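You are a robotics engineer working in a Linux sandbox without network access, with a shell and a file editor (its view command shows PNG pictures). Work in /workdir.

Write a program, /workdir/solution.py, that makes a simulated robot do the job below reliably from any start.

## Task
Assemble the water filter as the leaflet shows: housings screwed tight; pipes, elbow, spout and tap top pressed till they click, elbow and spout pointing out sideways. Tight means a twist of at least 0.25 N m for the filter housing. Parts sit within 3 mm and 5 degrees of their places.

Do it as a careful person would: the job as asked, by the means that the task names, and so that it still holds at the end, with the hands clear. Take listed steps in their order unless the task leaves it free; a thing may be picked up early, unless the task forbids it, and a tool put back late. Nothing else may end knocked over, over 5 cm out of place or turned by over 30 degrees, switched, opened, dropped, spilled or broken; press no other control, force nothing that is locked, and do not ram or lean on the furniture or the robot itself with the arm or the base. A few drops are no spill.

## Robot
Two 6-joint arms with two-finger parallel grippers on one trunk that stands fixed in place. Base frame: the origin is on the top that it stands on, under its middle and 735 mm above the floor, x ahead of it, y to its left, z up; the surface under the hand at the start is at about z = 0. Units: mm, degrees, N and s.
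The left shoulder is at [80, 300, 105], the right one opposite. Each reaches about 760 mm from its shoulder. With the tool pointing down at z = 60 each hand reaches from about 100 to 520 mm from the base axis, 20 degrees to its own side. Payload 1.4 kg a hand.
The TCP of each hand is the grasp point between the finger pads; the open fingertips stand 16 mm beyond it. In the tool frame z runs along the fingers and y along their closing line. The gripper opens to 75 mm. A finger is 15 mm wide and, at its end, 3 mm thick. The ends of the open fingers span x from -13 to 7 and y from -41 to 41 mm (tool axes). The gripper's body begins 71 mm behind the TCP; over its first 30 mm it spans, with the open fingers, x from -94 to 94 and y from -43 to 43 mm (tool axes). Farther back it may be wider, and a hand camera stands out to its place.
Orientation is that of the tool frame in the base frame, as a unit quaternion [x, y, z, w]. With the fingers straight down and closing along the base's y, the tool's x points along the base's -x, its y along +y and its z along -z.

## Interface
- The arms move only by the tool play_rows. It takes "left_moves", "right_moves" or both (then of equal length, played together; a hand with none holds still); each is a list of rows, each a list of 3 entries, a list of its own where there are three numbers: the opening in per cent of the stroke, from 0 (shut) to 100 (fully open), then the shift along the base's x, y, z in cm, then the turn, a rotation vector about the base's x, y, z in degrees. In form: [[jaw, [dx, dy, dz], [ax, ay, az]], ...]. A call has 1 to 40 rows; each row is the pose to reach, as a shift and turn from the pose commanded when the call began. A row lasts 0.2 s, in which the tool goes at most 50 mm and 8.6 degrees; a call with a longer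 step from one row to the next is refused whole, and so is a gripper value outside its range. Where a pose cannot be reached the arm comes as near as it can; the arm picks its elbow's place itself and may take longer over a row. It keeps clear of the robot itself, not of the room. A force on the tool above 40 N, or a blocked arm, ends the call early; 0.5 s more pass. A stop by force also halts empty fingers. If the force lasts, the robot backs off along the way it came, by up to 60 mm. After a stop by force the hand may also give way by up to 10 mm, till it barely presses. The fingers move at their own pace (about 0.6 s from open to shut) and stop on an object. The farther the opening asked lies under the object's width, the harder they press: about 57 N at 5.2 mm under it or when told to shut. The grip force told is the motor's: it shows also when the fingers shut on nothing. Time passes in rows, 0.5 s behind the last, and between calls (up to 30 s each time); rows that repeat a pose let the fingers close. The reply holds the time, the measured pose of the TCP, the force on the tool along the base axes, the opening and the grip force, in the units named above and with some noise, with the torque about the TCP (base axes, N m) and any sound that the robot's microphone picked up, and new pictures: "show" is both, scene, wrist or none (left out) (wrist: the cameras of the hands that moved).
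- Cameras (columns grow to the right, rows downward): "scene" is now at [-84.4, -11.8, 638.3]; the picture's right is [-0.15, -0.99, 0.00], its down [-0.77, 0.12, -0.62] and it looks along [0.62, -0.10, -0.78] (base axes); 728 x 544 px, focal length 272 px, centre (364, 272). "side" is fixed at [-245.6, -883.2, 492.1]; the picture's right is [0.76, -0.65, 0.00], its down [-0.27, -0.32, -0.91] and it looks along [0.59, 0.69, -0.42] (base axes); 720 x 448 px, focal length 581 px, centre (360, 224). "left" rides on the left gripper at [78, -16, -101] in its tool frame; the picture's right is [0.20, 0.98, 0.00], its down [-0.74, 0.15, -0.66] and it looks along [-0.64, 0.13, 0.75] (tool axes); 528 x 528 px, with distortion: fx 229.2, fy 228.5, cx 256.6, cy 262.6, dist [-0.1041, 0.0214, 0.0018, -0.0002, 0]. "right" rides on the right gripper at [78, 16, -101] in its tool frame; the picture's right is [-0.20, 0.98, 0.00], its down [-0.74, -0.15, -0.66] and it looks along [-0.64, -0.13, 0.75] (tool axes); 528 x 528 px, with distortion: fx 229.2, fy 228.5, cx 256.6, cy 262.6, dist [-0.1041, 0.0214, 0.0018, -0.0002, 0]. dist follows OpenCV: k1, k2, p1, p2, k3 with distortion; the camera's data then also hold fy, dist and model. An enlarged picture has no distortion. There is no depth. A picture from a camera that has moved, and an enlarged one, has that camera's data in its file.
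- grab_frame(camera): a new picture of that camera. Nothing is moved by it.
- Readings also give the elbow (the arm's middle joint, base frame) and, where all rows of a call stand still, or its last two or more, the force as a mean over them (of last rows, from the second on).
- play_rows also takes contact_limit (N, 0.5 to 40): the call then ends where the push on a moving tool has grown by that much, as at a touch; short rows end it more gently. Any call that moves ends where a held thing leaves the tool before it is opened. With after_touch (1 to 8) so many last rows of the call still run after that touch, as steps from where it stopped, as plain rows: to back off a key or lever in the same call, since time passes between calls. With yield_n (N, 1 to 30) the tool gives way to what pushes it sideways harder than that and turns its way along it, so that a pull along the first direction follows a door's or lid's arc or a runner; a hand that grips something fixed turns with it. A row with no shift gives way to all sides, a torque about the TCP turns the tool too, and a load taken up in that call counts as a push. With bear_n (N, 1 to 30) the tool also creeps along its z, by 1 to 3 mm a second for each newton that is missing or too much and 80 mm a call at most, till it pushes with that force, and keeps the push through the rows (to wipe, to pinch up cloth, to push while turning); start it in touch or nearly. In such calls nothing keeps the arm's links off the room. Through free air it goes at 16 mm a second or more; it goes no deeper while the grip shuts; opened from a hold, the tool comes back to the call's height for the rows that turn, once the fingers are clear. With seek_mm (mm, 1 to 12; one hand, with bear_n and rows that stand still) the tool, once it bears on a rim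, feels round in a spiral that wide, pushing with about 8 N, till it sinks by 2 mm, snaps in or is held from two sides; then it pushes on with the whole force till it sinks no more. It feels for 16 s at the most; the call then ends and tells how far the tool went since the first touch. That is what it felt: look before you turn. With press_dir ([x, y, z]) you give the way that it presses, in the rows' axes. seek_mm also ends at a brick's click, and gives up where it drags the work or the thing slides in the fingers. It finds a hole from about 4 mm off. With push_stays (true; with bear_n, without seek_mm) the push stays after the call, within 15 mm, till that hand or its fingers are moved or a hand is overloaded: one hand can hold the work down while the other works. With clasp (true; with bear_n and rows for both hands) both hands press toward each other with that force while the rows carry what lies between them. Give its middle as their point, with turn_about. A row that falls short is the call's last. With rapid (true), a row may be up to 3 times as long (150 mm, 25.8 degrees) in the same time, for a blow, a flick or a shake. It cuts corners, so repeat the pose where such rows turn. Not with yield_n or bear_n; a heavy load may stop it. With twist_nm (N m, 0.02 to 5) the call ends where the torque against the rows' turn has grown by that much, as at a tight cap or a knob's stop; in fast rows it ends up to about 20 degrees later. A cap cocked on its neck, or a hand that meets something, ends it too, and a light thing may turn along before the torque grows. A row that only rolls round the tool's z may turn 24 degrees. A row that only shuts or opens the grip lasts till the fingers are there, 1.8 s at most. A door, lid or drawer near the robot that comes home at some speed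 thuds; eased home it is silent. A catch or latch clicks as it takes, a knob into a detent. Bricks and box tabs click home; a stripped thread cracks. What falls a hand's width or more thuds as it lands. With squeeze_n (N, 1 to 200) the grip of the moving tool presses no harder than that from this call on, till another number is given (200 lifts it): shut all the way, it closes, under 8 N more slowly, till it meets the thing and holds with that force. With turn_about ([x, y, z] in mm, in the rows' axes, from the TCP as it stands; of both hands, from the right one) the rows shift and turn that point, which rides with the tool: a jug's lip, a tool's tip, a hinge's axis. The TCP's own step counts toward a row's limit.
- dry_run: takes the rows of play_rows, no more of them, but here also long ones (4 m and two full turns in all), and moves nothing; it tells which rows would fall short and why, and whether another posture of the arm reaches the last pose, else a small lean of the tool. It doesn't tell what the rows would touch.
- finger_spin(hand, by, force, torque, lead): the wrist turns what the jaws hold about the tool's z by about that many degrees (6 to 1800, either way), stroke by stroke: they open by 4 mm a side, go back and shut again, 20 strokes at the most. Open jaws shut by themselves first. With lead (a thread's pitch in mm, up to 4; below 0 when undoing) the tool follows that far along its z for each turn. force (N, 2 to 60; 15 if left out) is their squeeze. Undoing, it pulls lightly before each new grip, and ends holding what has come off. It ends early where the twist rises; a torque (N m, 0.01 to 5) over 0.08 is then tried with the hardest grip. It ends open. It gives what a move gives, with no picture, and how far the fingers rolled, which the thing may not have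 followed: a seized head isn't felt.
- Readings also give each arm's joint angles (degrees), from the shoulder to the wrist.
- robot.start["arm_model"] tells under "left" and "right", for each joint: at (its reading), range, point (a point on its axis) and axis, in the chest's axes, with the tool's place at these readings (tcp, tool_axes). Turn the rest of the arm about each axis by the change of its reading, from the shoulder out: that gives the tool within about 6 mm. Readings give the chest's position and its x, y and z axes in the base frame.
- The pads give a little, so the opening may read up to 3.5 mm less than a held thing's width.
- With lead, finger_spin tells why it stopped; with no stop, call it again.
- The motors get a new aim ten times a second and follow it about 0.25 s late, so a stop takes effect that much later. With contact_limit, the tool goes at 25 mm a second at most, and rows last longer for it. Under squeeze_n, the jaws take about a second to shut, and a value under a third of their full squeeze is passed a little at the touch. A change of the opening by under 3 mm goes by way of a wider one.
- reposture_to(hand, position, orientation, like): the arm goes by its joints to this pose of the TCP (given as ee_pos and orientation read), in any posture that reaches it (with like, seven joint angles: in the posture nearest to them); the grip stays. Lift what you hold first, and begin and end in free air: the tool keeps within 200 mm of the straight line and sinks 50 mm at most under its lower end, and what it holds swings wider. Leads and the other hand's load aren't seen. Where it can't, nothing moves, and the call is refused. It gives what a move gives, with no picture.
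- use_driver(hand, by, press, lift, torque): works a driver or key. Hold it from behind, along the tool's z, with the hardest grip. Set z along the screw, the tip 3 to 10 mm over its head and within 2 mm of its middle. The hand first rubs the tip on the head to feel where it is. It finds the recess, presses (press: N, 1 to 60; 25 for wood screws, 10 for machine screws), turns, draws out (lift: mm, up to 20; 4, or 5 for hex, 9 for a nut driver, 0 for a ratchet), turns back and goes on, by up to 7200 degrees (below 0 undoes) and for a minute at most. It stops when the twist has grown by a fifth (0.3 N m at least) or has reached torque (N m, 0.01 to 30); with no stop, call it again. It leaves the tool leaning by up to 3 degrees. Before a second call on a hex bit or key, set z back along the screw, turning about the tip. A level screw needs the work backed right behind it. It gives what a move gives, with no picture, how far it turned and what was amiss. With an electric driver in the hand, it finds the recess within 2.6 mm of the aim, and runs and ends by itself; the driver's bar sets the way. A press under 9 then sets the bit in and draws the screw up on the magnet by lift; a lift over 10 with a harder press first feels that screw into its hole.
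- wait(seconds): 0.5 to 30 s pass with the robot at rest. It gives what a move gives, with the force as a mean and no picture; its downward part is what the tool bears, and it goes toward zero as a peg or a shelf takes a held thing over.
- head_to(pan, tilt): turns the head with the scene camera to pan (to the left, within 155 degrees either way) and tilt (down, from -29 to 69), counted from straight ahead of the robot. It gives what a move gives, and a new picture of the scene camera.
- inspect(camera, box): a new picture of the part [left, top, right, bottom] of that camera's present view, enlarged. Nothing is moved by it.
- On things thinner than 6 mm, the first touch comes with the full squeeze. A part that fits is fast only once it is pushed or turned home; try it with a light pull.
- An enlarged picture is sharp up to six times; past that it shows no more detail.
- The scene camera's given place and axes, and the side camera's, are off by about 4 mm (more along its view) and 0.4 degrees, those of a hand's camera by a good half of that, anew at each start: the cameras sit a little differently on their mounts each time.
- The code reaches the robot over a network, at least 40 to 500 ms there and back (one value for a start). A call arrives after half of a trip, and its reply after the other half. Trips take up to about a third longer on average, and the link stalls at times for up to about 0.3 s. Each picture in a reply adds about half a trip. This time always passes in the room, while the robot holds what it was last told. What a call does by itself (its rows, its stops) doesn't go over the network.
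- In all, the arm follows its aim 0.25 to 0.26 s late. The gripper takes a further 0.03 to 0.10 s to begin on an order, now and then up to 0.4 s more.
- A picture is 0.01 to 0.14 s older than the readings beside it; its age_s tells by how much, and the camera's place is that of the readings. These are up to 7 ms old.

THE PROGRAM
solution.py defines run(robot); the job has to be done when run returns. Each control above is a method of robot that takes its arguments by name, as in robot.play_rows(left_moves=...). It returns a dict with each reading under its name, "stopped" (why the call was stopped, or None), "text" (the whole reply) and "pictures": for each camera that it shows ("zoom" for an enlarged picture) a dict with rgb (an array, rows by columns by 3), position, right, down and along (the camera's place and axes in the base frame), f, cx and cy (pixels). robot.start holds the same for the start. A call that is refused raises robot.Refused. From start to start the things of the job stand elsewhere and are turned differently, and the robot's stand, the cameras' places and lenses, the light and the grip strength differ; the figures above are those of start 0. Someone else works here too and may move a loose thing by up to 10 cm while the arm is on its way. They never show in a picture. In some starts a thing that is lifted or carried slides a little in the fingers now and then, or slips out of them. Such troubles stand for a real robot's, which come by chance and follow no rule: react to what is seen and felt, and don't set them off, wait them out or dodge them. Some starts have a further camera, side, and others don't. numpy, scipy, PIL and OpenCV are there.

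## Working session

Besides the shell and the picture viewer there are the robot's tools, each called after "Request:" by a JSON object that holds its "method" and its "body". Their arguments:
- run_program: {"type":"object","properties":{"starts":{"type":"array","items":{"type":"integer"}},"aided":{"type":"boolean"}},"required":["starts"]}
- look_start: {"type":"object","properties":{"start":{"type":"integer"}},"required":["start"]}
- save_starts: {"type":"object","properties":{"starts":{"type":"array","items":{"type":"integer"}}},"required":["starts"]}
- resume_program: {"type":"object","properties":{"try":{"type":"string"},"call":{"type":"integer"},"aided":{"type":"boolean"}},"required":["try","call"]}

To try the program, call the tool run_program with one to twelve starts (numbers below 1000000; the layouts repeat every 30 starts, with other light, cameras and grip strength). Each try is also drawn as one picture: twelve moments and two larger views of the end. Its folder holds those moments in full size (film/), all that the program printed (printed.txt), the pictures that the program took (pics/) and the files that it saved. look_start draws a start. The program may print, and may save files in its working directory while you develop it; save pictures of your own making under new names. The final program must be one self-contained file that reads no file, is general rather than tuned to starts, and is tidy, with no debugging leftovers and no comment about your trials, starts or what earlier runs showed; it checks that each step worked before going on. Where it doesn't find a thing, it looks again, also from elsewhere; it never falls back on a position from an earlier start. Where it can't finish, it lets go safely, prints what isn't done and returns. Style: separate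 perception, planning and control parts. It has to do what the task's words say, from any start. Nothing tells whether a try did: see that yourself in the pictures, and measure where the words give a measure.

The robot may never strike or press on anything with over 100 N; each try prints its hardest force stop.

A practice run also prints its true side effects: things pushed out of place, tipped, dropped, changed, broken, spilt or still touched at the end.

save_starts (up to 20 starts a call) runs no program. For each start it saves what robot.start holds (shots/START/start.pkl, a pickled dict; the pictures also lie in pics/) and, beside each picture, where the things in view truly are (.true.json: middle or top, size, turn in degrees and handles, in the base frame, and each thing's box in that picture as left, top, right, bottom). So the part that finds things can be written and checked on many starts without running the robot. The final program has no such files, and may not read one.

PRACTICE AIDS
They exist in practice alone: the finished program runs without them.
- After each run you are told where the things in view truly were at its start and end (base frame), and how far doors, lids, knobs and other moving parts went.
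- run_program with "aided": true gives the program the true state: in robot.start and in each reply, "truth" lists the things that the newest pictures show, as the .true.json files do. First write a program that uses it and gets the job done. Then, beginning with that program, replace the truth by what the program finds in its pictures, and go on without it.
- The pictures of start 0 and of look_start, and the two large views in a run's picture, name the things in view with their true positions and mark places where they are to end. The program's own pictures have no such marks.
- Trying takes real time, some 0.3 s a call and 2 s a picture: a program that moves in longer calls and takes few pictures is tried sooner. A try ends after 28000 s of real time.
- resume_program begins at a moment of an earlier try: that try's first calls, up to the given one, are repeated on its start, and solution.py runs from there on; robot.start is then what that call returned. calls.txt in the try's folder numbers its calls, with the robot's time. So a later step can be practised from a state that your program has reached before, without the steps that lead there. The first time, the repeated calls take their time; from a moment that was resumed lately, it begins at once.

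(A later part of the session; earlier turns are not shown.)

```bash
cd /workdir && cat src/s90_job.py src/s65_paths.py
```

```text
from s85_hands import *  #DEV

# ======================================================================================
# CONTROL, THE JOB: the leaflet's steps one after the other, and what to do when one goes wrong.
# ======================================================================================

TROUBLES_PER_STEP = 14
MOVES_PER_STEP = 40
LONGEST_JOB = 4500.0
HEAD_TILTS = (52.0, 45.0, 59.0)


class Job:
    def __init__(self, robot):
        self.hands = Hands(robot)
        self.arms, self.eyes = self.hands.arms, self.hands.eyes
        self.robot = robot
        self.failed_seatings, self.trouble, self.last_stop = 0, None, None

    @property
    def world(self):
        return self.eyes.world

    def begin(self, head_tilt):
        self.hands.rise()
        self.eyes.survey(self.eyes.first_survey(head_tilt))
        all_found = lambda: not missing_parts(self.world, CLEAR)
        self.attempt(self.hands.search, Survey(self.world, self.eyes.head, False), [kind for kind, _ in STEPS], all_found)
        return True

    def attempt(self, action, *arguments):
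        """Returns what the action returns, or None after trouble."""
        try:
            return action(*arguments)
        except (Trouble, self.robot.Refused) as trouble:
            log(" TROUBLE", trouble, now())  #DEV
            self.trouble = trouble
            return None

    def look_round(self):
        for arm in self.arms.values():
            self.hands.park(arm)
        self.eyes.survey(on_base=True)

    # ---- choosing what to carry ----

    def find(self, kind):
        """Searches till there is a loose part of a kind that is seen clearly, or at least from close by."""
        world, hands = self.world, self.hands
        found = lambda: world.loose(kind)
        for part in world.loose(kind):
            if part.doubt != CLEAR and part.misses > 1:
                world.refute(part)
        if not world.loose(kind, CLEAR):
            hands.verify([kind])
        for _ in range(2):
            if not found():
                self.look_round()
                hands.search(Survey(world, self.eyes.head, True), [kind], found)
            if found():
                return
            world.refuted = [entry for entry in world.refuted if entry[0] is not kind]
            world.parts = [part for part in world.parts if part.doubt == CLEAR]
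        raise Trouble(f"no {kind.name} is to be found")

    def cheapest(self, choices, slack):
        """Of some parts with their goals, the one that is easiest to carry, with its goal and its first leg."""
        routes = [(part, goal, Router(self.world, self.arms, part, goal, slack=slack).best()) for part, goal in choices]
        return min((route for route in routes if route[2] is not None), default=None,
                   key=lambda route: route[2].cost + 8.0 * route[0].doubt + 4.0 * route[0].misses)

    def unburdened(self, route, slack):
        """A part that is hard to see or to take is first freed of what lies against it."""
        part = route[0]
        if part.doubt == UNCLEAR or part.misses > 1:
            freeing = self.cheapest([(near, None) for near in self.world.touching(part)], slack)
            if freeing is not None:
                part.doubt, part.misses = min(part.doubt, UNCHECKED), 0
                return freeing
        return route

    def choose(self, kind, target):
        """The part to carry next, where to (None: out of the way), and the first leg. The margins are cut only
        as far as need be."""
        world = self.world
        intruders = world.intruders(kind, target)
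        if not intruders:
            self.find(kind)
        choices = [(part, target if part.kind is kind else None) for part in intruders[:1] or world.loose(kind)]
        for slack in (0.0, 2.0, 4.0):
            route = self.cheapest(choices, slack)
            if route is not None:
                return self.unburdened(route, slack)
            for blocker in (blocker for choice in choices if slack for blocker in blockers(world, self.arms, *choice, slack)):
                route = self.cheapest([(blocker, None)], 0.0) or self.cheapest([(blocker, None)], slack)
                log("  blocker", blocker.kind.name, blocker.middle, slack, route is not None)  #DEV
                if route is not None:
                    return route
        world.shunned = []
        for part, _ in choices:
            self.hands.examine(self.hands.nearest_arm(part.middle), part)
        raise Trouble(f"there is no way to bring the {kind.name} to its place")

    def onward(self, goal):
        """The next leg for the part in the hand, as it truly lies in the fingers."""
        hands, legs = self.hands, []
        router = lambda goal, slack: Router(self.world, self.arms, hands.held, goal, hands.holding(), slack=slack)
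        for slack in (1.5, 3.0, 4.5):
            legs += filter(None, [router(goal, slack).best()])
            if legs and (legs[-1].final or goal is None):
                return legs[-1]
        if legs or goal is not None:
            return legs[0] if legs else self.onward(None)
        leg = router(None, 1.5).set_down_anyhow(hands.holder.hand)
        log("  anyhow", leg and leg.cost)  #DEV
        if leg is None:
            raise Trouble(f"there is nowhere to put the {hands.held.kind.name}")
        return leg

    # ---- one step of the leaflet ----

    def carry(self, kind, place):
        """Carries a part one leg nearer to the place."""
        hands, world = self.hands, self.world
        if hands.held is None:
            part, goal, leg = self.choose(kind, world.base @ place)
            if self.last_stop is not None and goal is not None and leg.cost > self.last_stop.cost - 2.0:
                world.shunned.append(self.last_stop.target @ self.last_stop.T)
            self.last_stop, self.failed_seatings = None, 0
            hands.pick(part, hands.approach(part, leg, goal))
        else:
            seen = hands.seems_held(SLIPPED_GRIP)
            goal = place if seen and hands.held.kind is kind and self.failed_seatings < 2 else None
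        if not hands.check_held():
            raise Trouble(f"the {kind.name} has slipped out of the fingers")
        part, leg = hands.held, self.onward(None if goal is None else world.base @ place)
        log("  onward", leg.cost, "final" if leg.final else "stop", leg.target[:3, 3], leg.target[2, :3])  #DEV
        self.failed_seatings += 1
        self.last_stop = None if leg.final or goal is None else leg
        with hands.shunning(leg.target @ leg.T):
            if not leg.seated:
                return hands.put_down(leg)
            hands.seat(leg)
        if leg.final:
            part.place = pose(hands.place[:3, :3], place[:3, 3])
        hands.let_go()

    def confirm(self, part):
        """Looks whether a part sits in its place, from a second side if need be. If not, it counts as loose again."""
        arm = min(self.arms.values(), key=lambda arm: norm(arm.tool[:3, 3] - part.middle))
        self.hands.calibration.loosen_base((1.5, 1.5, 0.3), (0.2, 0.2, 0.5))
        well, seen = self.eyes.sits_well(arm, part) if norm(arm.tool[:3, 3] - part.middle) < 200.0 else (False, None)
        if not well and part.kind.finish != "click" and self.hands.view_from_elsewhere(arm, part, [arm.eye]):
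            well, seen = self.eyes.sits_well(arm, part)
        part.finished = well or part.kind.finish == "click"
        if not part.finished:
            part.place = None
            if seen is None:
                self.world.parts.remove(part)
            else:
                part.T = seen
            raise Trouble(f"the {part.kind.name} does not sit in its place")

    def occupant(self, kind, place):
        return next((part for part in self.world.parts if part.kind is kind and part.place is not None
                     and norm(part.place[:3, 3] - place[:3, 3]) < 5.0), None)

    def advance(self, kind, place):
        """Does the next thing that a step needs."""
        part = self.occupant(kind, place)
        if part is None:
            self.carry(kind, place)
        elif kind is HOUSING:
            self.hands.screw(part)
        else:
            self.confirm(part)
        return True

    def recover(self):
        """After trouble: gets the hands clear, and takes stock."""
        hands = self.hands
        for arm in self.arms.values():
            arm.synchronise()
        if hands.check_held() and hands.place is not None and norm(hands.offset()[:2]) < 15.0 and hands.offset()[2] < hands.held.kind.hover:
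            if hands.clicked():
                hands.held.place = hands.place
                hands.let_go()
            else:
                hands.withdraw(hands.held.kind.hover)
        hands.place = None
        self.failed_seatings += isinstance(self.trouble, Misfit)
        self.look_round()
        return True

    def fit(self, kind, place):
        """Does one step of the leaflet. Returns whether it is done."""
        troubles, self.world.shunned, self.last_stop = 0, [], None
        for _ in range(MOVES_PER_STEP):
            if not self.attempt(self.advance, kind, place):
                troubles += 1
                self.attempt(self.recover)
            part = self.occupant(kind, place)
            if part is not None and part.finished:
                return True
            if troubles == TROUBLES_PER_STEP or max(arm.time for arm in self.arms.values()) > LONGEST_JOB:
                break
        return False

    def leave(self):
        """Puts down what is held, and takes both hands out of the way."""
        hands = self.hands
        for _ in range(3):
            if hands.check_held():
                self.attempt(lambda: hands.put_down(self.onward(None)))
        if hands.held is not None:
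            self.attempt(hands.let_go)
        for arm in self.arms.values():
            self.attempt(hands.park, arm)


def run(robot):
    job, left = Job(robot), list(STEPS)
    if any(job.attempt(job.begin, tilt) for tilt in HEAD_TILTS):
        while left and job.fit(*left[0]):
            left.pop(0)
        job.leave()
    if left:
        print(f"Stopped because {job.trouble}. Not fitted: " + ", ".join(kind.name for kind, _ in left))
    else:
        print("The water filter is assembled.")
from s60_grasps import *  #DEV

# ======================================================================================
# PLANNING, PATHS: moves through free air, and postures from which the hand's camera sees well.
# ======================================================================================

CRUISING_HEIGHT = 150.0


class Pathfinder:
    """Paths for one arm. load: points (tool frame) of what it carries."""

    def __init__(self, around, opening, load, random):
        self.around, self.arm, self.random = around, around.arm, random
        self.points = np.r_[hand_points(around.hand, opening), load]
        self.radii = np.r_[HAND[:, 3] + HAND[:, 5], np.ones(len(load))]

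    def room(self, q):
        """For postures: the room round the arm, the hand and its load, and the height of their lowest point."""
        tools = self.arm.tool(q)
        points = apply(tools, self.points)
        gaps = np.minimum(self.around.all.gaps(points, self.radii).min(-1), self.around.arm_gaps(q))
        solved, margin = self.arm.solve(tools)
        steady = (margin > -1.5 * DEG) & (np.abs(solved - q).max(-1) < 1e-3)
        return np.where(steady, gaps, -NEVER), (points[..., 2] - self.radii).min(-1)

    def edge_cost(self, a, b, least):
        """Seconds for a straight move of the joints, more where it passes close to things or sweeps low."""
        if not np.abs(a - b).max():
            return 0.0
        rough = apply(self.arm.tool(np.linspace(a, b, 5)), self.points[::9])
        length = norm(np.diff(rough, axis=0)).sum(0).max()
        q = np.linspace(a, b, 3 + int(length / 14))
        gaps, lowest = self.room(q)
        if gaps.min() < least:
            return NEVER
        sweep = norm(np.diff(self.arm.tool(q)[:, :2, 3], axis=0))
        low = ramp(lowest[1:], CRUISING_HEIGHT, CRUISING_HEIGHT - 60.0) @ sweep
        return 0.4 + max(length / 230.0, np.abs(a - b).max() / 0.7) + low / 90.0 + length / 12.0 * np.mean(ramp(gaps, 22.0, 0.0) ** 2)

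    def path(self, start, goal):
        """Joint waypoints after the start, or None. Both ends may first be raised by the shoulder."""
        least = min(2.0, self.room(np.array([start, goal]))[0].min() - 1.0)
        direct = self.edge_cost(start, goal, least)
        if direct < 1.0 + max(np.abs(start - goal).max() / 0.6, norm(difference(*self.arm.tool(np.array([start, goal])))[:3]) / 180):
            return [goal]
        raises = np.array([(0, 0), (-6, 0), (-14, 0), (-24, 0), (-16, 10), (-34, 14)]) @ np.eye(6)[1:3] * DEG
        ups, downs = ([(self.edge_cost(end, end + r, least), end + r) for r in raises] for end in (start, goal))
        ups, downs = ([entry for entry in side if entry[0] < NEVER] for side in (ups, downs))
        best = (direct, [goal])
        for (up, a), (down, b) in sorted(itertools.product(ups, downs), key=lambda pair: pair[0][0] + pair[1][0]):
            if up + down + np.abs(a - b).max() / 0.7 < best[0]:
                best = min(best, (up + self.edge_cost(a, b, least) + down, [a, b, goal]), key=lambda entry: entry[0])
        for _ in range(60 if best[0] >= NEVER and ups and downs else 0):
            (up, a), (down, b) = (side[self.random.integers(len(side))] for side in (ups, downs))
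            via = (a + b + PARKED * self.random.uniform(0, 1)) / 2 + self.random.normal(size=6) * 0.3
            via = via.clip(JOINT_LOW + 0.1, JOINT_HIGH - 0.1)
            cost = up + down + self.edge_cost(a, via, least)
            if cost < best[0]:
                best = min(best, (cost + self.edge_cost(via, b, least), [a, via, b, goal]), key=lambda entry: entry[0])
        return best[1] if best[0] < NEVER else None

    def viewpoints(self, point, distances, screens, lowest=35.0):
        """Free postures from which the camera has a point in plain view, and the camera's places."""
        count, random, hand = 2500, self.random, self.around.hand
        height, heading = np.arcsin(random.uniform(math.sin(lowest * DEG), 1.0, count)), random.uniform(0, 2 * math.pi, count)
        away = np.c_[np.cos(height) * np.cos(heading), np.cos(height) * np.sin(heading), np.sin(height)]
        eyes = point + away * random.uniform(*distances, (count, 1))
        sight = frame_along(unit((-0.3, -0.004 * CAMERA_SIDE[hand], 1.0)))
        facing = turn(2, heading) @ turn(1, -math.pi / 2 - height) @ turn(2, random.uniform(0, 2 * math.pi, count))
        tools = pose(facing[:, :3, :3] @ sight.T, eyes) @ pose(position=-CAMERA_AT[hand])
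        q, margin = self.arm.solve(tools)
        some = np.nonzero(margin > 7 * DEG)[0][:150]
        some = some[self.room(q[some])[0] > 20.0]
        some = [k for k in some if not any(screen.hide(point[None] + 30.0 * away[k], eyes[k])[0] for screen in screens)]
        return q[some], eyes[some]


class Survey:
    """Which spots of the table still need a look from a hand. Those hidden from the head count most;
    a thorough survey takes in all the others too."""

    def __init__(self, world, head, thorough):
        x, y = np.meshgrid(np.arange(60.0, 680.0, 22.0), world.board[1, 3] + np.arange(-605.0, 606.0, 22.0))
        cells = np.stack([x.ravel(), y.ravel(), np.zeros(x.size)], 1)
        cells[:, 2] = np.where(world.over_base(cells), world.base[2, 3], world.floor(cells)) + 12.0
        self.cells = cells[world.on_table(cells) & (world.obstacles().gaps(cells) > 6.0)]
        self.world, self.on_base, self.least = world, thorough, 1.5 if thorough else 5.0
        hidden = head.hidden(self.cells, world.screens() + world.fittings)
        self.need = np.where(hidden, 1.0, 0.12 * thorough)
        self.near = norm(self.cells[:, None] - self.cells) < 110.0

    def worth_while(self):
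        return (self.near @ self.need).max() > self.least

    def next_aim(self):
        around = self.near[(self.near @ self.need).argmax()]
        aim = np.average(self.cells[around], 0, self.need[around])
        self.need[around] *= 0.6
        return aim

    def best_eyes(self, aim, eyes):
        """The numbers of the camera's places, those first from which least is hidden."""
        around, screens = norm(self.cells - aim) < 140.0, self.world.screens() + self.world.fittings
        hidden = [np.any([screen.hide(self.cells[around], eye) for screen in screens], 0) for eye in eyes]
        return np.argsort([row @ self.need[around] for row in hidden])

    def seen(self, view):
        clear = view.inside(view.project(self.cells), 30) & ~view.hidden(self.cells, self.world.screens() + self.world.fittings)
        self.need[clear] *= 0.1
```

```bash
cd /workdir && cat src/s60_grasps.py
```

```text
from s50_calibration import *  #DEV

# ======================================================================================
# PLANNING, GRASPS: how a part can be held, and by which route it gets to its place.
# Costs are pure numbers; putting a part down and taking it anew costs REGRASP.
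# ======================================================================================

NEVER = 1e3
REGRASP = 7.0
PLAY = 13.0
LIFT = 38.0
SPINS = 24
PARKED = np.array([0.0, -28.0, 68.0, 50.0, 0.0, 0.0]) * DEG
# The fingertips may brush the table: plans take their spheres to be this much higher over it than they are.
BRUSH = 2.8 * FINGERTIPS


def opening_for(width):
    return np.minimum(width + PLAY, FULL_OPENING)


def pinches(kind):
    """Tool poses (part frame) that put a grip line between the pads, with the widths, the lengths held,
    and whether it is only the pads' corner that holds it."""
    small = kind.shape.reach < 40
    angles = np.arange(0, 360, 7.5 if small else 15.0) * DEG
    for a, b, half, closing in kind.grips:
        a, b = (np.array([0.0, 0.0, p]) if np.isscalar(p) else np.array(p, float) for p in (a, b))
        axis, length = unit(b - a), norm(b - a)
        if closing is not None:
            closings = [closing, -closing]
        elif kind.is_round:
            closings = [EY]
        else:
            closings = turn(2, np.arange(0, 360, 15 if kind is PIPE else 30) * DEG)[:, :3, 0] @ frame_along(axis).T
        stops = [length / 2] if length < 15 else np.linspace(5.0, length - 5.0, 2 + int(length / 32))
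        pads = [(max(-4.0, (FINGER_FRONT + finger_back(z)) / 2), z) for z in ((14.5, 12.0, 8.0) if length < 15 else (12.0, 4.0))]
        pads += [(3.8, 13.6), (-6.2, 13.6)] * (kind in (RING, TRIM))
        line = a + np.arange(0.25, length, 0.5)[:, None] * axis
        for y, stop, (pad_x, pad_z) in itertools.product(closings, stops, pads):
            z = -np.outer(np.cos(angles), axis) + np.outer(np.sin(angles), np.cross(y, axis))
            T = pose(np.stack([np.cross(y, z), np.tile(y, (len(z), 1)), z], -1), a + stop * axis) @ shift(x=-pad_x, z=-pad_z)
            x, _, deep = np.moveaxis(apply(inverse(T), line), -1, 0)
            held = ((np.abs(deep) < FINGER_TIP - 0.8) & (x < FINGER_FRONT - 1.2) & (x > finger_back(deep) + 1.2)).sum(1) / 2
            yield T[held > 1.4], np.full((held > 1.4).sum(), 2.0 * half), held[held > 1.4], abs(pad_x + 1.2) > 4.5


class Grasps:
    """Ways to hold a part: T (tool in the part's frame), width, cost, and how far the hand backs off to be clear."""

    def __init__(self, T, width, cost, back):
        self.T, self.width, self.cost, self.back = T, width, cost, back

    def __len__(self):
        return len(self.T)

    def subset(self, keep):
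        return Grasps(self.T[keep], self.width[keep], self.cost[keep], self.back[keep])

    def plus(self, T, width, back):
        return Grasps(np.r_[self.T, [T]], np.r_[self.width, width], np.r_[self.cost, 0.0], np.r_[self.back, back])


@functools.lru_cache(maxsize=None)
def grasps_of(kind, hand):
    lots = [(T, width, held, np.full(len(T), 1.5 * by_corner)) for T, width, held, by_corner in pinches(kind)]
    T, width, held, extra = (np.concatenate(v) for v in zip(*lots))
    body = Obstacles([kind.body])
    lever = norm(np.cross(T[:, :3, 1], apply(T, np.array([0.0, 0.0, 8.0])) - kind.shape.skin.mean(0)))
    grasps = Grasps(T, width, 14.0 / (held + 2.0) + lever / (20.0 + 2.0 * held) + 8.0 / width + extra, np.full(len(T), NEVER))

    def gaps(some, opening, back):
        points = apply(some.T @ shift(z=-back), hand_points(hand, opening))
        return body.gaps(points, HAND[:, 3] + (HAND[:, 2] < -30) * HAND[:, 5]).min(1)

    grasps = grasps.subset(gaps(grasps, grasps.width, 0.0) > -1.0)
    for back in np.arange(0.0, 100.0, 9.0):
        todo = np.nonzero(grasps.back == NEVER)[0]
        some = grasps.subset(todo)
        gap = gaps(some, opening_for(some.width), back)
        grasps.back[todo] = np.where(gap < 3.0, np.inf, np.where((gap > 13.0) & (back > 20.0), back, NEVER))
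    return grasps.subset(grasps.back < NEVER)


def reach_cost(margin):
    """From the room that the joints have left."""
    return np.where(margin > 2.5 * DEG, 2.5 * ramp(margin, 14 * DEG, 2.5 * DEG) ** 2, NEVER)


class Surroundings:
    """What one arm, and the part that it holds, must keep clear of. slack eases the margins, in mm and in degrees."""

    def __init__(self, world, arms, hand, without=(), slack=0.0):
        self.hand, self.arm, self.world, self.slack = hand, arms[hand].kinematics(), world, np.array([slack, min(slack, 3.0)])
        neighbour = [arm_solid(other(hand), arms[other(hand)].q).grown(SELF_MARGIN)]
        self.all = Obstacles(world.obstacles(without).solids + neighbour)
        self.floors, self.things = Obstacles(world.floors), Obstacles(s for s in self.all.solids if s not in world.floors)
        self.strays = Obstacles(world.fixed + [part.solid() for part in world.loose() if part not in without])
        self.housings = Obstacles(part.solid() for part in world.standing(without) if part.kind is HOUSING)

    def eased(self, millimetres, degrees):
        twin = copy.copy(self)
        twin.slack = self.slack + (millimetres, degrees)
        return twin

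    def solve(self, tools):
        q, margin = self.arm.solve(tools)
        return q, margin + self.slack[1] * DEG

    def shunned_cost(self, tools):
        cost = np.zeros(len(tools))
        for T in self.world.shunned:
            alike = np.einsum("nij,ij->n", tools[:, :3, :3], T[:3, :3]) > 1.0 + 2.0 * math.cos(25 * DEG)
            cost += 5.0 * (alike & (norm(tools[:, :3, 3] - T[:3, 3]) < 25.0))
        return cost

    def hand_gaps(self, tools, opening):
        points, radii = apply(tools, hand_points(self.hand, opening)), HAND[:, 3] + HAND[:, 5]
        gaps = np.minimum(self.things.gaps(points, radii), self.floors.gaps(points + BRUSH[:, None] * EZ, radii))
        return gaps.min(-1) + self.slack[0]

    def above_floor(self, tool, opening):
        """A pose of the tool, raised if need be till the hand no more than touches the table, and whether it was."""
        gap = self.floors.gaps(apply(tool, hand_points(self.hand, opening)), HAND[:, 3]).min()
        return lifted(tool, np.clip(-0.5 - gap, 0.0, 8.0) * EZ), gap < 1.0

    def arm_gaps(self, q):
        """The room round the arm, and between the hand and the arm's own foot and upper link."""
        frames = self.arm.frames(q)
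        gaps = self.all.gaps(arm_points(frames), ARM[:, 4]).min(-1)
        own = apply(inverse(frames[1]) @ frames[6], hand_points(self.hand, FULL_OPENING)[HAND_SAMPLE])
        return np.minimum(gaps, UPPER_ARM.gaps(own, HAND[HAND_SAMPLE, 3]).min(-1)) + 2.0 * self.slack[0]

    def blind_cost(self, tools, points):
        """For housings that stand between the hand's camera and points."""
        eyes = apply(tools, CAMERA_AT[self.hand])
        sight = eyes[:, None] + np.linspace(0.0, 0.85, 8)[:, None] * (points - eyes)[:, None]
        return 4.0 * ramp(self.housings.gaps(sight).min(-1), 14.0, -4.0)


UPPER_ARM = Obstacles([Rods.of([rod(-75, 264, 50 + SELF_MARGIN, ANY)])])


class Options:
    """The ways in which one hand can take or leave a part at one station. A candidate is a grasp with a pose of
    the part. Its cost is hopeful until it has been checked against the surroundings.
    rise: the way out of the station. leeway: how far above the station the part may be let go."""

    def __init__(self, around, kind, grasps, station, poses, ids, extra=0.0, rise=LIFT * EZ, seated=False, leeway=0.0):
        self.around, self.kind, self.grasps, self.station, self.rise, self.seated = around, kind, grasps, station, rise, seated
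        tools = station @ poses @ grasps.T[ids]
        q, margin = around.solve(tools)
        stretch = ramp(norm(tools[:, :2, 3] - ARM_FOOT[around.hand][:2]), 380.0, 700.0)
        cost = reach_cost(margin) + extra + 2.0 * stretch + around.shunned_cost(tools)
        self.kept = np.nonzero(cost < NEVER)[0]
        self.poses, self.ids, self.q, self.cost = poses, ids[self.kept], q[self.kept].astype(np.float32), cost[self.kept]
        self.checked, self.leeway = np.zeros(len(self.ids), bool), leeway

    def part_pose(self, k):
        return self.station @ self.poses[self.kept[k]]

    def tool(self, k):
        return self.part_pose(k) @ self.grasps.T[self.ids[k]]

    def by_grasp(self):
        costs = np.full(len(self.grasps), NEVER, np.float32)
        np.minimum.at(costs, self.ids, self.cost)
        return costs

    def best_for(self, grasp):
        return int(np.where(self.ids == grasp, self.cost, np.inf).argmin())

    def check(self, other_costs, count=60):
        """Checks the most promising candidates: the hand open on its way in, and shut while it raises the part."""
        total = np.where(self.checked, np.inf, self.cost + other_costs[self.ids])
        some = np.argsort(total)[:count]
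        some = some[~self.checked[some]]
        self.checked[some] = True
        around, tools, grasps = self.around, self.tool(some), self.grasps.subset(self.ids[some])
        rises = self.rise * np.linspace(0.0, 1.0, 2 + int(norm(self.rise) / 30))[1:, None]
        keys = np.stack([lifted(tools, self.leeway * EZ) @ shift(z=-grasps.back * share) for share in (0.0, 0.4, 1.0)]
                        + [lifted(tools, rise) for rise in rises])
        q, margin = around.solve(keys)
        margin = np.where(np.abs(q - q[0]).max((0, 2)) < 70 * DEG, margin, 0.0)
        self.cost[some] += np.maximum(reach_cost(margin[[2, -1]].min(0) + 1.0 * DEG) - reach_cost(margin[0]), 0.0)
        fine = self.cost[some] < NEVER
        some, keys, q, width = some[fine], keys[:, fine], q[:, fine], grasps.width[fine]
        shut = np.r_[keys[:1], keys[3:]]
        gaps = np.minimum(around.hand_gaps(keys[:3], opening_for(width)).min(0), around.hand_gaps(shut, width).min(0))
        gaps = np.minimum(gaps, around.arm_gaps(q[[0, 2, -1]]).min(0) - 5.0)
        hulls = apply(self.part_pose(some), self.kind.hull) + np.r_[np.zeros((1, 3)), rises[:1] / 2, rises][:, None, None]
        carried = (around.strays if self.seated else around.all).gaps(hulls, far=5.0)
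        scraped = (np.minimum(carried[0], 0.0) - carried[1:]).max((0, 2)) > 2.0
        self.cost[some] += np.where((gaps < -0.5) | scraped, NEVER, 2.5 * ramp(gaps, 5.0, -0.5) ** 2)
        self.cost[some] += around.blind_cost(keys[0], self.part_pose(some)[:, :3, 3])


def every_way(kind, grasps, spins=SPINS):
    """All pairs of a grasp and a move that leaves the part looking the same."""
    equals = kind.equals(spins)
    return np.repeat(equals, len(grasps), 0), np.tile(np.arange(len(grasps)), len(equals))


def floor_gaps(hand, tools, width):
    """How far the open hand stays above z = 0."""
    heights = (hand_points(hand, opening_for(width)) @ tools[:, 2, :3, None])[..., 0] + tools[:, 2, 3:]
    return (heights + BRUSH - HAND[:, 3] - HAND[:, 5]).min(1)


def set_on_floor(kind, T):
    return lifted(T, -apply(T, kind.corners)[..., 2].min(-1)[..., None] * EZ)


@functools.lru_cache(maxsize=None)
def resting_poses(kind):
    return [set_on_floor(kind, rest @ pose(position=-kind.shape.middle)) for rest in kind.rests]


def floor_ways(kind, hand, grasps, rest, leaving):
    """The ways to take a part that rests on z = 0, or to leave it there; it may then be let go leaning
    by half the angle that would tip it over. Returns the part's poses, the grasps and extra costs."""
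    equals, ids = every_way(kind, grasps, 12 if abs(rest[2, 2]) < 0.9 else SPINS)
    poses = rest @ equals
    tools = poses @ grasps.T[ids]
    likely = (tools[:, 2, 2] < -0.1) & (np.abs(tools[:, 2, 1]) < 0.55)
    poses, ids, tools = poses[likely], ids[likely], tools[likely]
    extra = np.where(floor_gaps(hand, tools, grasps.width[ids]) > 0.0, 0.0, NEVER)
    skin = apply(rest, kind.shape.skin)
    feet, heading = skin[skin[:, 2] < 1.2] - skin.mean(0), unit(tools[:, :3, 2] * (1, 1, 0) + 1e-9 * EX)
    tipping = np.arctan2((feet @ -heading.T).max(0), skin[:, 2].mean())
    for lean in np.array([5.0, 11.0, 18.0, 26.0, 34.0]) * DEG if leaving else ():
        some = np.nonzero((extra == NEVER) & (lean < 0.55 * tipping))[0]
        if len(some):
            tilts = pose(Rotation.from_rotvec(np.cross(heading[some], -EZ) * lean).as_matrix())
            leaning = set_on_floor(kind, tilts @ poses[some])
            fine = floor_gaps(hand, leaning @ grasps.T[ids[some]], grasps.width[ids[some]]) > 1.0
            poses[some[fine]], extra[some[fine]] = leaning[fine], 0.5 + 3.0 * lean / tipping[some[fine]]
    fine = extra < NEVER
    return poses[fine], ids[fine], extra[fine]


def free_spots(world, kind, without):
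    """Level places with room round them, spread over the reach of both arms."""
    x, y = np.meshgrid(np.arange(130.0, 520.0, 15.0), world.board[1, 3] + np.arange(-570.0, 571.0, 15.0))
    cells = np.stack([x.ravel(), y.ravel(), np.zeros(x.size)], 1)
    cells[:, 2] = world.floor(cells)
    radius = kind.shape.reach + 6.0
    level = (world.floor(cells[:, None] + radius * circle(np.eye(3), 12)) == cells[:, 2:]).all(1)
    cells = cells[level & (np.abs(cells[:, 1] - world.board[1, 3]) < TABLE_HALF_WIDTH - radius - 30.0)]
    things = Obstacles(solid for solid in world.obstacles(without).solids if solid not in world.floors)
    room = things.gaps(cells + 6.0 * EZ, radius, far=45.0)
    headroom = things.gaps(cells + 110.0 * EZ, far=130.0)
    spots = []
    for aim in ((330, 0), (210, 0), (430, 0), (320, 140), (320, -140), (340, 320), (340, -320), (260, 480), (260, -480)):
        score = np.where(room > 8.0, room + 0.4 * headroom, -NEVER) - 0.5 * norm(cells[:, :2] - aim)
        if len(score) and score.max() > -40.0 and all(norm(cells[score.argmax()] - spot) > 45.0 for spot in spots):
            spots.append(cells[score.argmax()])
    return spots


def seating_cost(hand, kind, tools, place):
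    """Seating is easier where the camera looks down on the place, but past a long part, and the hand pushes straight."""
    camera, axis = apply(tools, CAMERA_AT[hand]) - place[:3, 3], place[:3, 2]
    blind = ramp(unit(camera) @ axis, 0.55, 0.1) + 1.5 * ramp(norm(np.cross(camera, axis)), 65.0, 25.0) * (kind.shape.reach > 45.0)
    return 3.0 * blind + (1.0 + tools[:, :3, 2] @ axis) * (3.0 if kind.finish == "click" else 1.0)


def overhang_cost(hand, kind, grasps, slack):
    """Fingertips that reach down beside a pin would land on the rim of its hole."""
    tips = apply(grasps.T, hand_points(hand, grasps.width)[:, FINGERTIPS])[..., 2] - HAND[FINGERTIPS, 3]
    room = tips.min(1) + kind.leeway - kind.entry
    return np.where(room > 1.0 - 0.7 * slack, 1.5 * ramp(room, 4.0, 1.0), NEVER) * kind.pinned


class Leg:
    """One carry: a hand takes the part by a grasp and leaves it at a station."""

    def __init__(self, grasp, take, leave, cost, final):
        self.hand, self.cost, self.final, self.slack = leave.around.hand, cost, final, leave.around.slack[0]
        self.T, self.width, self.back = leave.grasps.T[grasp], leave.grasps.width[grasp], leave.grasps.back[grasp]
        k = leave.best_for(grasp)
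        self.target, self.rise, self.seated = leave.part_pose(k), leave.rise, leave.seated
        if take is not None:
            self.source, self.lift = take.part_pose(take.best_for(grasp)), take.rise


class Router:
    """Finds the cheapest route for a part: straight to its place, or by way of stops at which it is taken anew.
    Without a place, any stop is the goal. holding: (hand, grasp, width, back) if the part is in a hand."""

    def __init__(self, world, arms, part, place, holding=None, ignoring=(), favour=None, slack=0.0):
        self.world, self.part, self.kind, self.place = world, part, part.kind, place
        self.around = {hand: Surroundings(world, arms, hand, [part, *ignoring], slack) for hand in HANDS}
        self.grasps = {hand: grasps_of(part.kind, hand) for hand in HANDS}
        self.first, self.last, self.stops, self.start = {}, {}, [], {}
        if holding:
            self.grasps[holding[0]] = self.grasps[holding[0]].plus(*holding[1:])
        for hand, grasps in self.grasps.items():
            self.start[hand] = np.full(len(grasps), NEVER, np.float32)
            if holding:
                self.start[hand][-1] = 0.0 if hand == holding[0] else NEVER
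            else:
                self.first[hand] = self.first_options(hand, favour)
            if place is not None:
                self.last[hand] = self.seat_options(hand, place)

    def first_options(self, hand, favour):
        """favour: (hand, joints) from which the part has already been looked at."""
        kind, grasps, T = self.kind, self.grasps[hand], self.part.T
        poses, ids = every_way(kind, grasps)
        likely = (T[2, :3] @ (poses[:, :3, :3] @ grasps.T[ids, :3, 2:3]))[:, 0] < 0.3
        socketed = T[2, 2] > 0.9 and (self.world.base_solids()[0].distance(T[None, :3, 3])[0] < 12.0
                                      or self.world.socket_under(self.part) is not None)
        options = Options(self.around[hand].eased(1.0, 0.0), kind, grasps, T, poses[likely], ids[likely], seated=socketed,
                          rise=max(LIFT, socketed * (kind.hover + 20.0 * (kind is SPOUT))) * EZ)
        if favour:
            options.cost += 2.5 * (ramp(np.abs(options.q - favour[1]).max(1), 0.15, 0.7) if hand == favour[0] else 1.0)
        return options

    def seat_options(self, hand, place):
        kind, grasps, around = self.kind, self.grasps[hand], self.around[hand]
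        poses, ids = every_way(kind, grasps)
        extra = seating_cost(hand, kind, place @ poses @ grasps.T[ids], place) + overhang_cost(hand, kind, grasps, around.slack[0])[ids]
        return Options(around, kind, grasps, place, poses, ids, extra, kind.hover * place[:3, 2], True, kind.leeway)

    def add_stops(self):
        """A stop is (options for leaving, options for taking), each for both hands."""
        kind, spots = self.kind, free_spots(self.world, self.kind, [self.part] * (self.place is not None))
        arounds = [self.around, {hand: around.eased(0.0, -4.0) for hand, around in self.around.items()}]
        for rest, shaky in zip(resting_poses(kind), kind.shaky):
            ways = [{hand: floor_ways(kind, hand, self.grasps[hand], rest, leaving) for hand in HANDS} for leaving in (1, 0)]
            yaws = [0.0] if kind.is_round and abs(rest[2, 2]) > 0.9 else np.arange(12) * 30 * DEG
            for spot, yaw in itertools.product(spots, yaws):
                station = pose(position=spot) @ turn(2, yaw)
                self.stops.append([{hand: Options(around[hand], kind, self.grasps[hand], station, *way[hand])
                                    for hand in HANDS} for way, around in zip(ways, arounds)])
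                for options in self.stops[-1][0].values():
                    options.cost += shaky
        for socket in self.world.sockets(kind) if self.place is not None else []:
            if set(self.world.intruders(kind, socket)) <= {self.part} and not (kind is SPOUT and not self.world.over_base(socket[:3, 3])):
                for yaw in [0.0] if kind is PIPE else np.arange(12) * 30 * DEG:
                    options = {hand: self.seat_options(hand, socket @ turn(2, yaw)) for hand in HANDS}
                    self.stops.append([options, options])

    def search(self, rounds):
        """The first leg of the cheapest route, checking only what the cheapest routes so far rely on."""
        tables = {(way, hand): np.array([stop[way][hand].by_grasp() for stop in self.stops]).reshape(-1, len(grasps))
                  for way in (0, 1) for hand, grasps in self.grasps.items()}
        for _ in range(rounds):
            legs, cost = self.cheapest(tables)
            if cost >= NEVER:
                return None
            sound = True
            for hand, grasp, take, leave, before, after in legs:
                for (options, stop), way, rest in ((take, 1, after), (leave, 0, before)):
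                    if options is not None and not options.checked[options.best_for(grasp)]:
                        options.check(rest)
                        sound = False
                        if stop is not None:
                            tables[way, hand][stop] = options.by_grasp()
                            tables[1 - way, hand][stop] = self.stops[stop][1 - way][hand].by_grasp()
            if sound:
                _, grasp, take, leave, _, _ = legs[0]
                return Leg(grasp, take[0], leave[0], cost, leave[1] is None)
        return None

    def cheapest(self, tables):
        """Dynamic programming backward from the place, over up to three stops."""
        last = {hand: self.last[hand].by_grasp() if self.last else np.full(len(self.grasps[hand]), NEVER) for hand in HANDS}
        holding, lying = [last], []
        for _ in range(3 if self.stops else 0):
            takes = [(tables[1, hand] + self.grasps[hand].cost + holding[-1][hand]).min(1) for hand in HANDS]
            lying.append(REGRASP + np.min(takes, 0) * bool(self.last))
            holding.append({hand: np.minimum(last[hand], (tables[0, hand] + lying[-1][:, None]).min(0)) for hand in HANDS})
        takes = {hand: (self.first[hand].by_grasp() if self.first else self.start[hand]) + self.grasps[hand].cost for hand in HANDS}
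        source, legs, cost = {hand: (self.first.get(hand), None) for hand in HANDS}, [], None
        while True:
            ahead = holding.pop()
            hand = min(HANDS, key=lambda h: (takes[h] + ahead[h]).min())
            grasp = int((takes[hand] + ahead[hand]).argmin())
            cost = float(takes[hand][grasp] + ahead[hand][grasp]) if cost is None else cost
            after = ahead[hand] + self.grasps[hand].cost
            if cost >= NEVER or last[hand][grasp] <= ahead[hand][grasp]:
                return legs + [(hand, grasp, source[hand], (self.last.get(hand), None), takes[hand], after)], cost
            stop = int((tables[0, hand][:, grasp] + lying.pop()).argmin())
            legs.append((hand, grasp, source[hand], (self.stops[stop][0][hand], stop), takes[hand], after))
            if not self.last:
                return legs, cost
            takes = {h: tables[1, h][stop] + self.grasps[h].cost for h in HANDS}
            source = {h: (self.stops[stop][1][h], stop) for h in HANDS}

    def can_take(self):
        """Whether any grasp reaches the part where it lies."""
        for hand, options in self.first.items():
            while not options.checked.all() and not (options.cost[options.checked] < NEVER).any():
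                options.check(self.grasps[hand].cost, 250)
        return any((options.cost[options.checked] < NEVER).any() for options in self.first.values())

    def set_down_anyhow(self, hand):
        """A leg that lets the held part go as low over a free spot as it can, in whatever attitude."""
        kind, grasps, steps = self.kind, self.grasps[hand], np.arange(12) * 30 * DEG
        tools = turn(2, steps)[:, None, None] @ turn(1, math.pi - steps[:6] / 2)[:, None] @ turn(2, steps)
        poses = set_on_floor(kind, tools.reshape(-1, 4, 4) @ inverse(grasps.T[-1]))
        poses[:, :2, 3] -= apply(poses, kind.shape.middle)[:, :2]
        poses[:, 2, 3] += 2.0 + np.maximum(4.0 - floor_gaps(hand, poses @ grasps.T[-1], np.full(len(poses), grasps.width[-1])), 0.0)
        falls, legs = 0.2 * apply(poses, kind.shape.middle)[:, 2], []
        for spot in free_spots(self.world, kind, []):
            options = Options(self.around[hand], kind, grasps, pose(position=spot), poses, np.full(len(poses), -1), falls)
            options.check(np.zeros(len(grasps)), len(poses))
            if (options.cost < NEVER).any():
                legs.append(Leg(-1, None, options, options.cost.min(), False))
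        return min(legs, key=lambda leg: leg.cost, default=None)

    def best(self):
        if self.first and not self.can_take():
            return None
        direct = self.search(120) if self.last else None
        if direct is not None and direct.cost < REGRASP + 6.0:
            return direct
        self.add_stops()
        return self.search(250) or direct


class Stroke:
    """The best way to turn a housing clockwise in one grip: the hand, and its poses in the housing's frame."""

    STEP = 7.5 * DEG

    def __init__(self, world, arms, part):
        self.cost, count = NEVER, round(2 * math.pi / self.STEP)
        spins = turn(2, -np.arange(count) * self.STEP)
        for hand in HANDS:
            around, grasps = Surroundings(world, arms, hand, [part]), grasps_of(part.kind, hand)
            grasps = grasps.subset((grasps.T[:, 2, 2] < -0.2) & (grasps.T[:, 2, 3] > 80.0))
            for T, width, back in zip(grasps.T, grasps.width, grasps.back):
                tools = part.T @ spins @ T
                q, margin = around.arm.solve(tools)
                free, shunned = margin > 4.0 * DEG, around.shunned_cost(tools)
                if free.any():
                    gaps = np.minimum(around.hand_gaps(tools[free], FULL_OPENING), around.arm_gaps(q[free]) - 5.0)
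                    free[free] = gaps > 0.5
                for first, length in runs(free & (np.abs(np.roll(q, -1, 0) - q).max(1) < 3.0 * self.STEP), 22):
                    some = (first + np.arange(length)) % count
                    cost = 40.0 / length + 2.0 * (1.0 + T[2, 2]) + np.mean(reach_cost(margin[some])) + shunned[some].max()
                    ways_out = tools[some[[0, length // 2, -1]]] @ shift(z=-back)
                    if (cost < self.cost and around.arm.solve(ways_out[0])[1] > 0.5 * DEG
                            and around.hand_gaps(ways_out, FULL_OPENING).min() > 0.0):
                        self.hand, self.cost, self.width, self.back = hand, cost, width, back
                        self.T, self.angle = spins[first] @ T, (length - 1) * self.STEP


def recentred(frame, start, end):
    """A frame shifted most of the way toward the upright axis about which the tool has turned."""
    move = inverse(frame) @ end @ inverse(start) @ frame
    turning = np.eye(2) - move[:2, :2]
    centre = np.linalg.solve(turning.T @ turning + 0.8 * np.eye(2), turning.T @ apply(move, 100.0 * EZ)[:2])
    return frame @ shift(*np.clip(centre, -4.0, 4.0))


def runs(mask, longest):
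    """The stretches of a cyclic mask, as first index and length, cut to a longest length."""
    twice = np.r_[mask, mask, False]
    lengths = [min(longest, int(twice[first:].argmin())) for first in range(len(mask))]
    return [(first, length) for first, length in enumerate(lengths) if length > 3]


def blockers(world, arms, part, place, slack):
    """The loose parts, nearest first, without which a part would have a route."""
    spots = [part.middle] + ([] if place is None else [place[:3, 3]])
    distance = lambda other: min(other.solid().distance(np.array(spots)))
    near = sorted((other for other in world.loose() if other is not part and distance(other) < 220.0), key=distance)
    has_route = lambda gone: gone and Router(world, arms, part, place, ignoring=gone, slack=slack).best() is not None
    if not has_route(near):
        return []
    for other in near[::-1]:
        fewer = [kept for kept in near if kept is not other]
        near = fewer if has_route(fewer) else near
    return near
```

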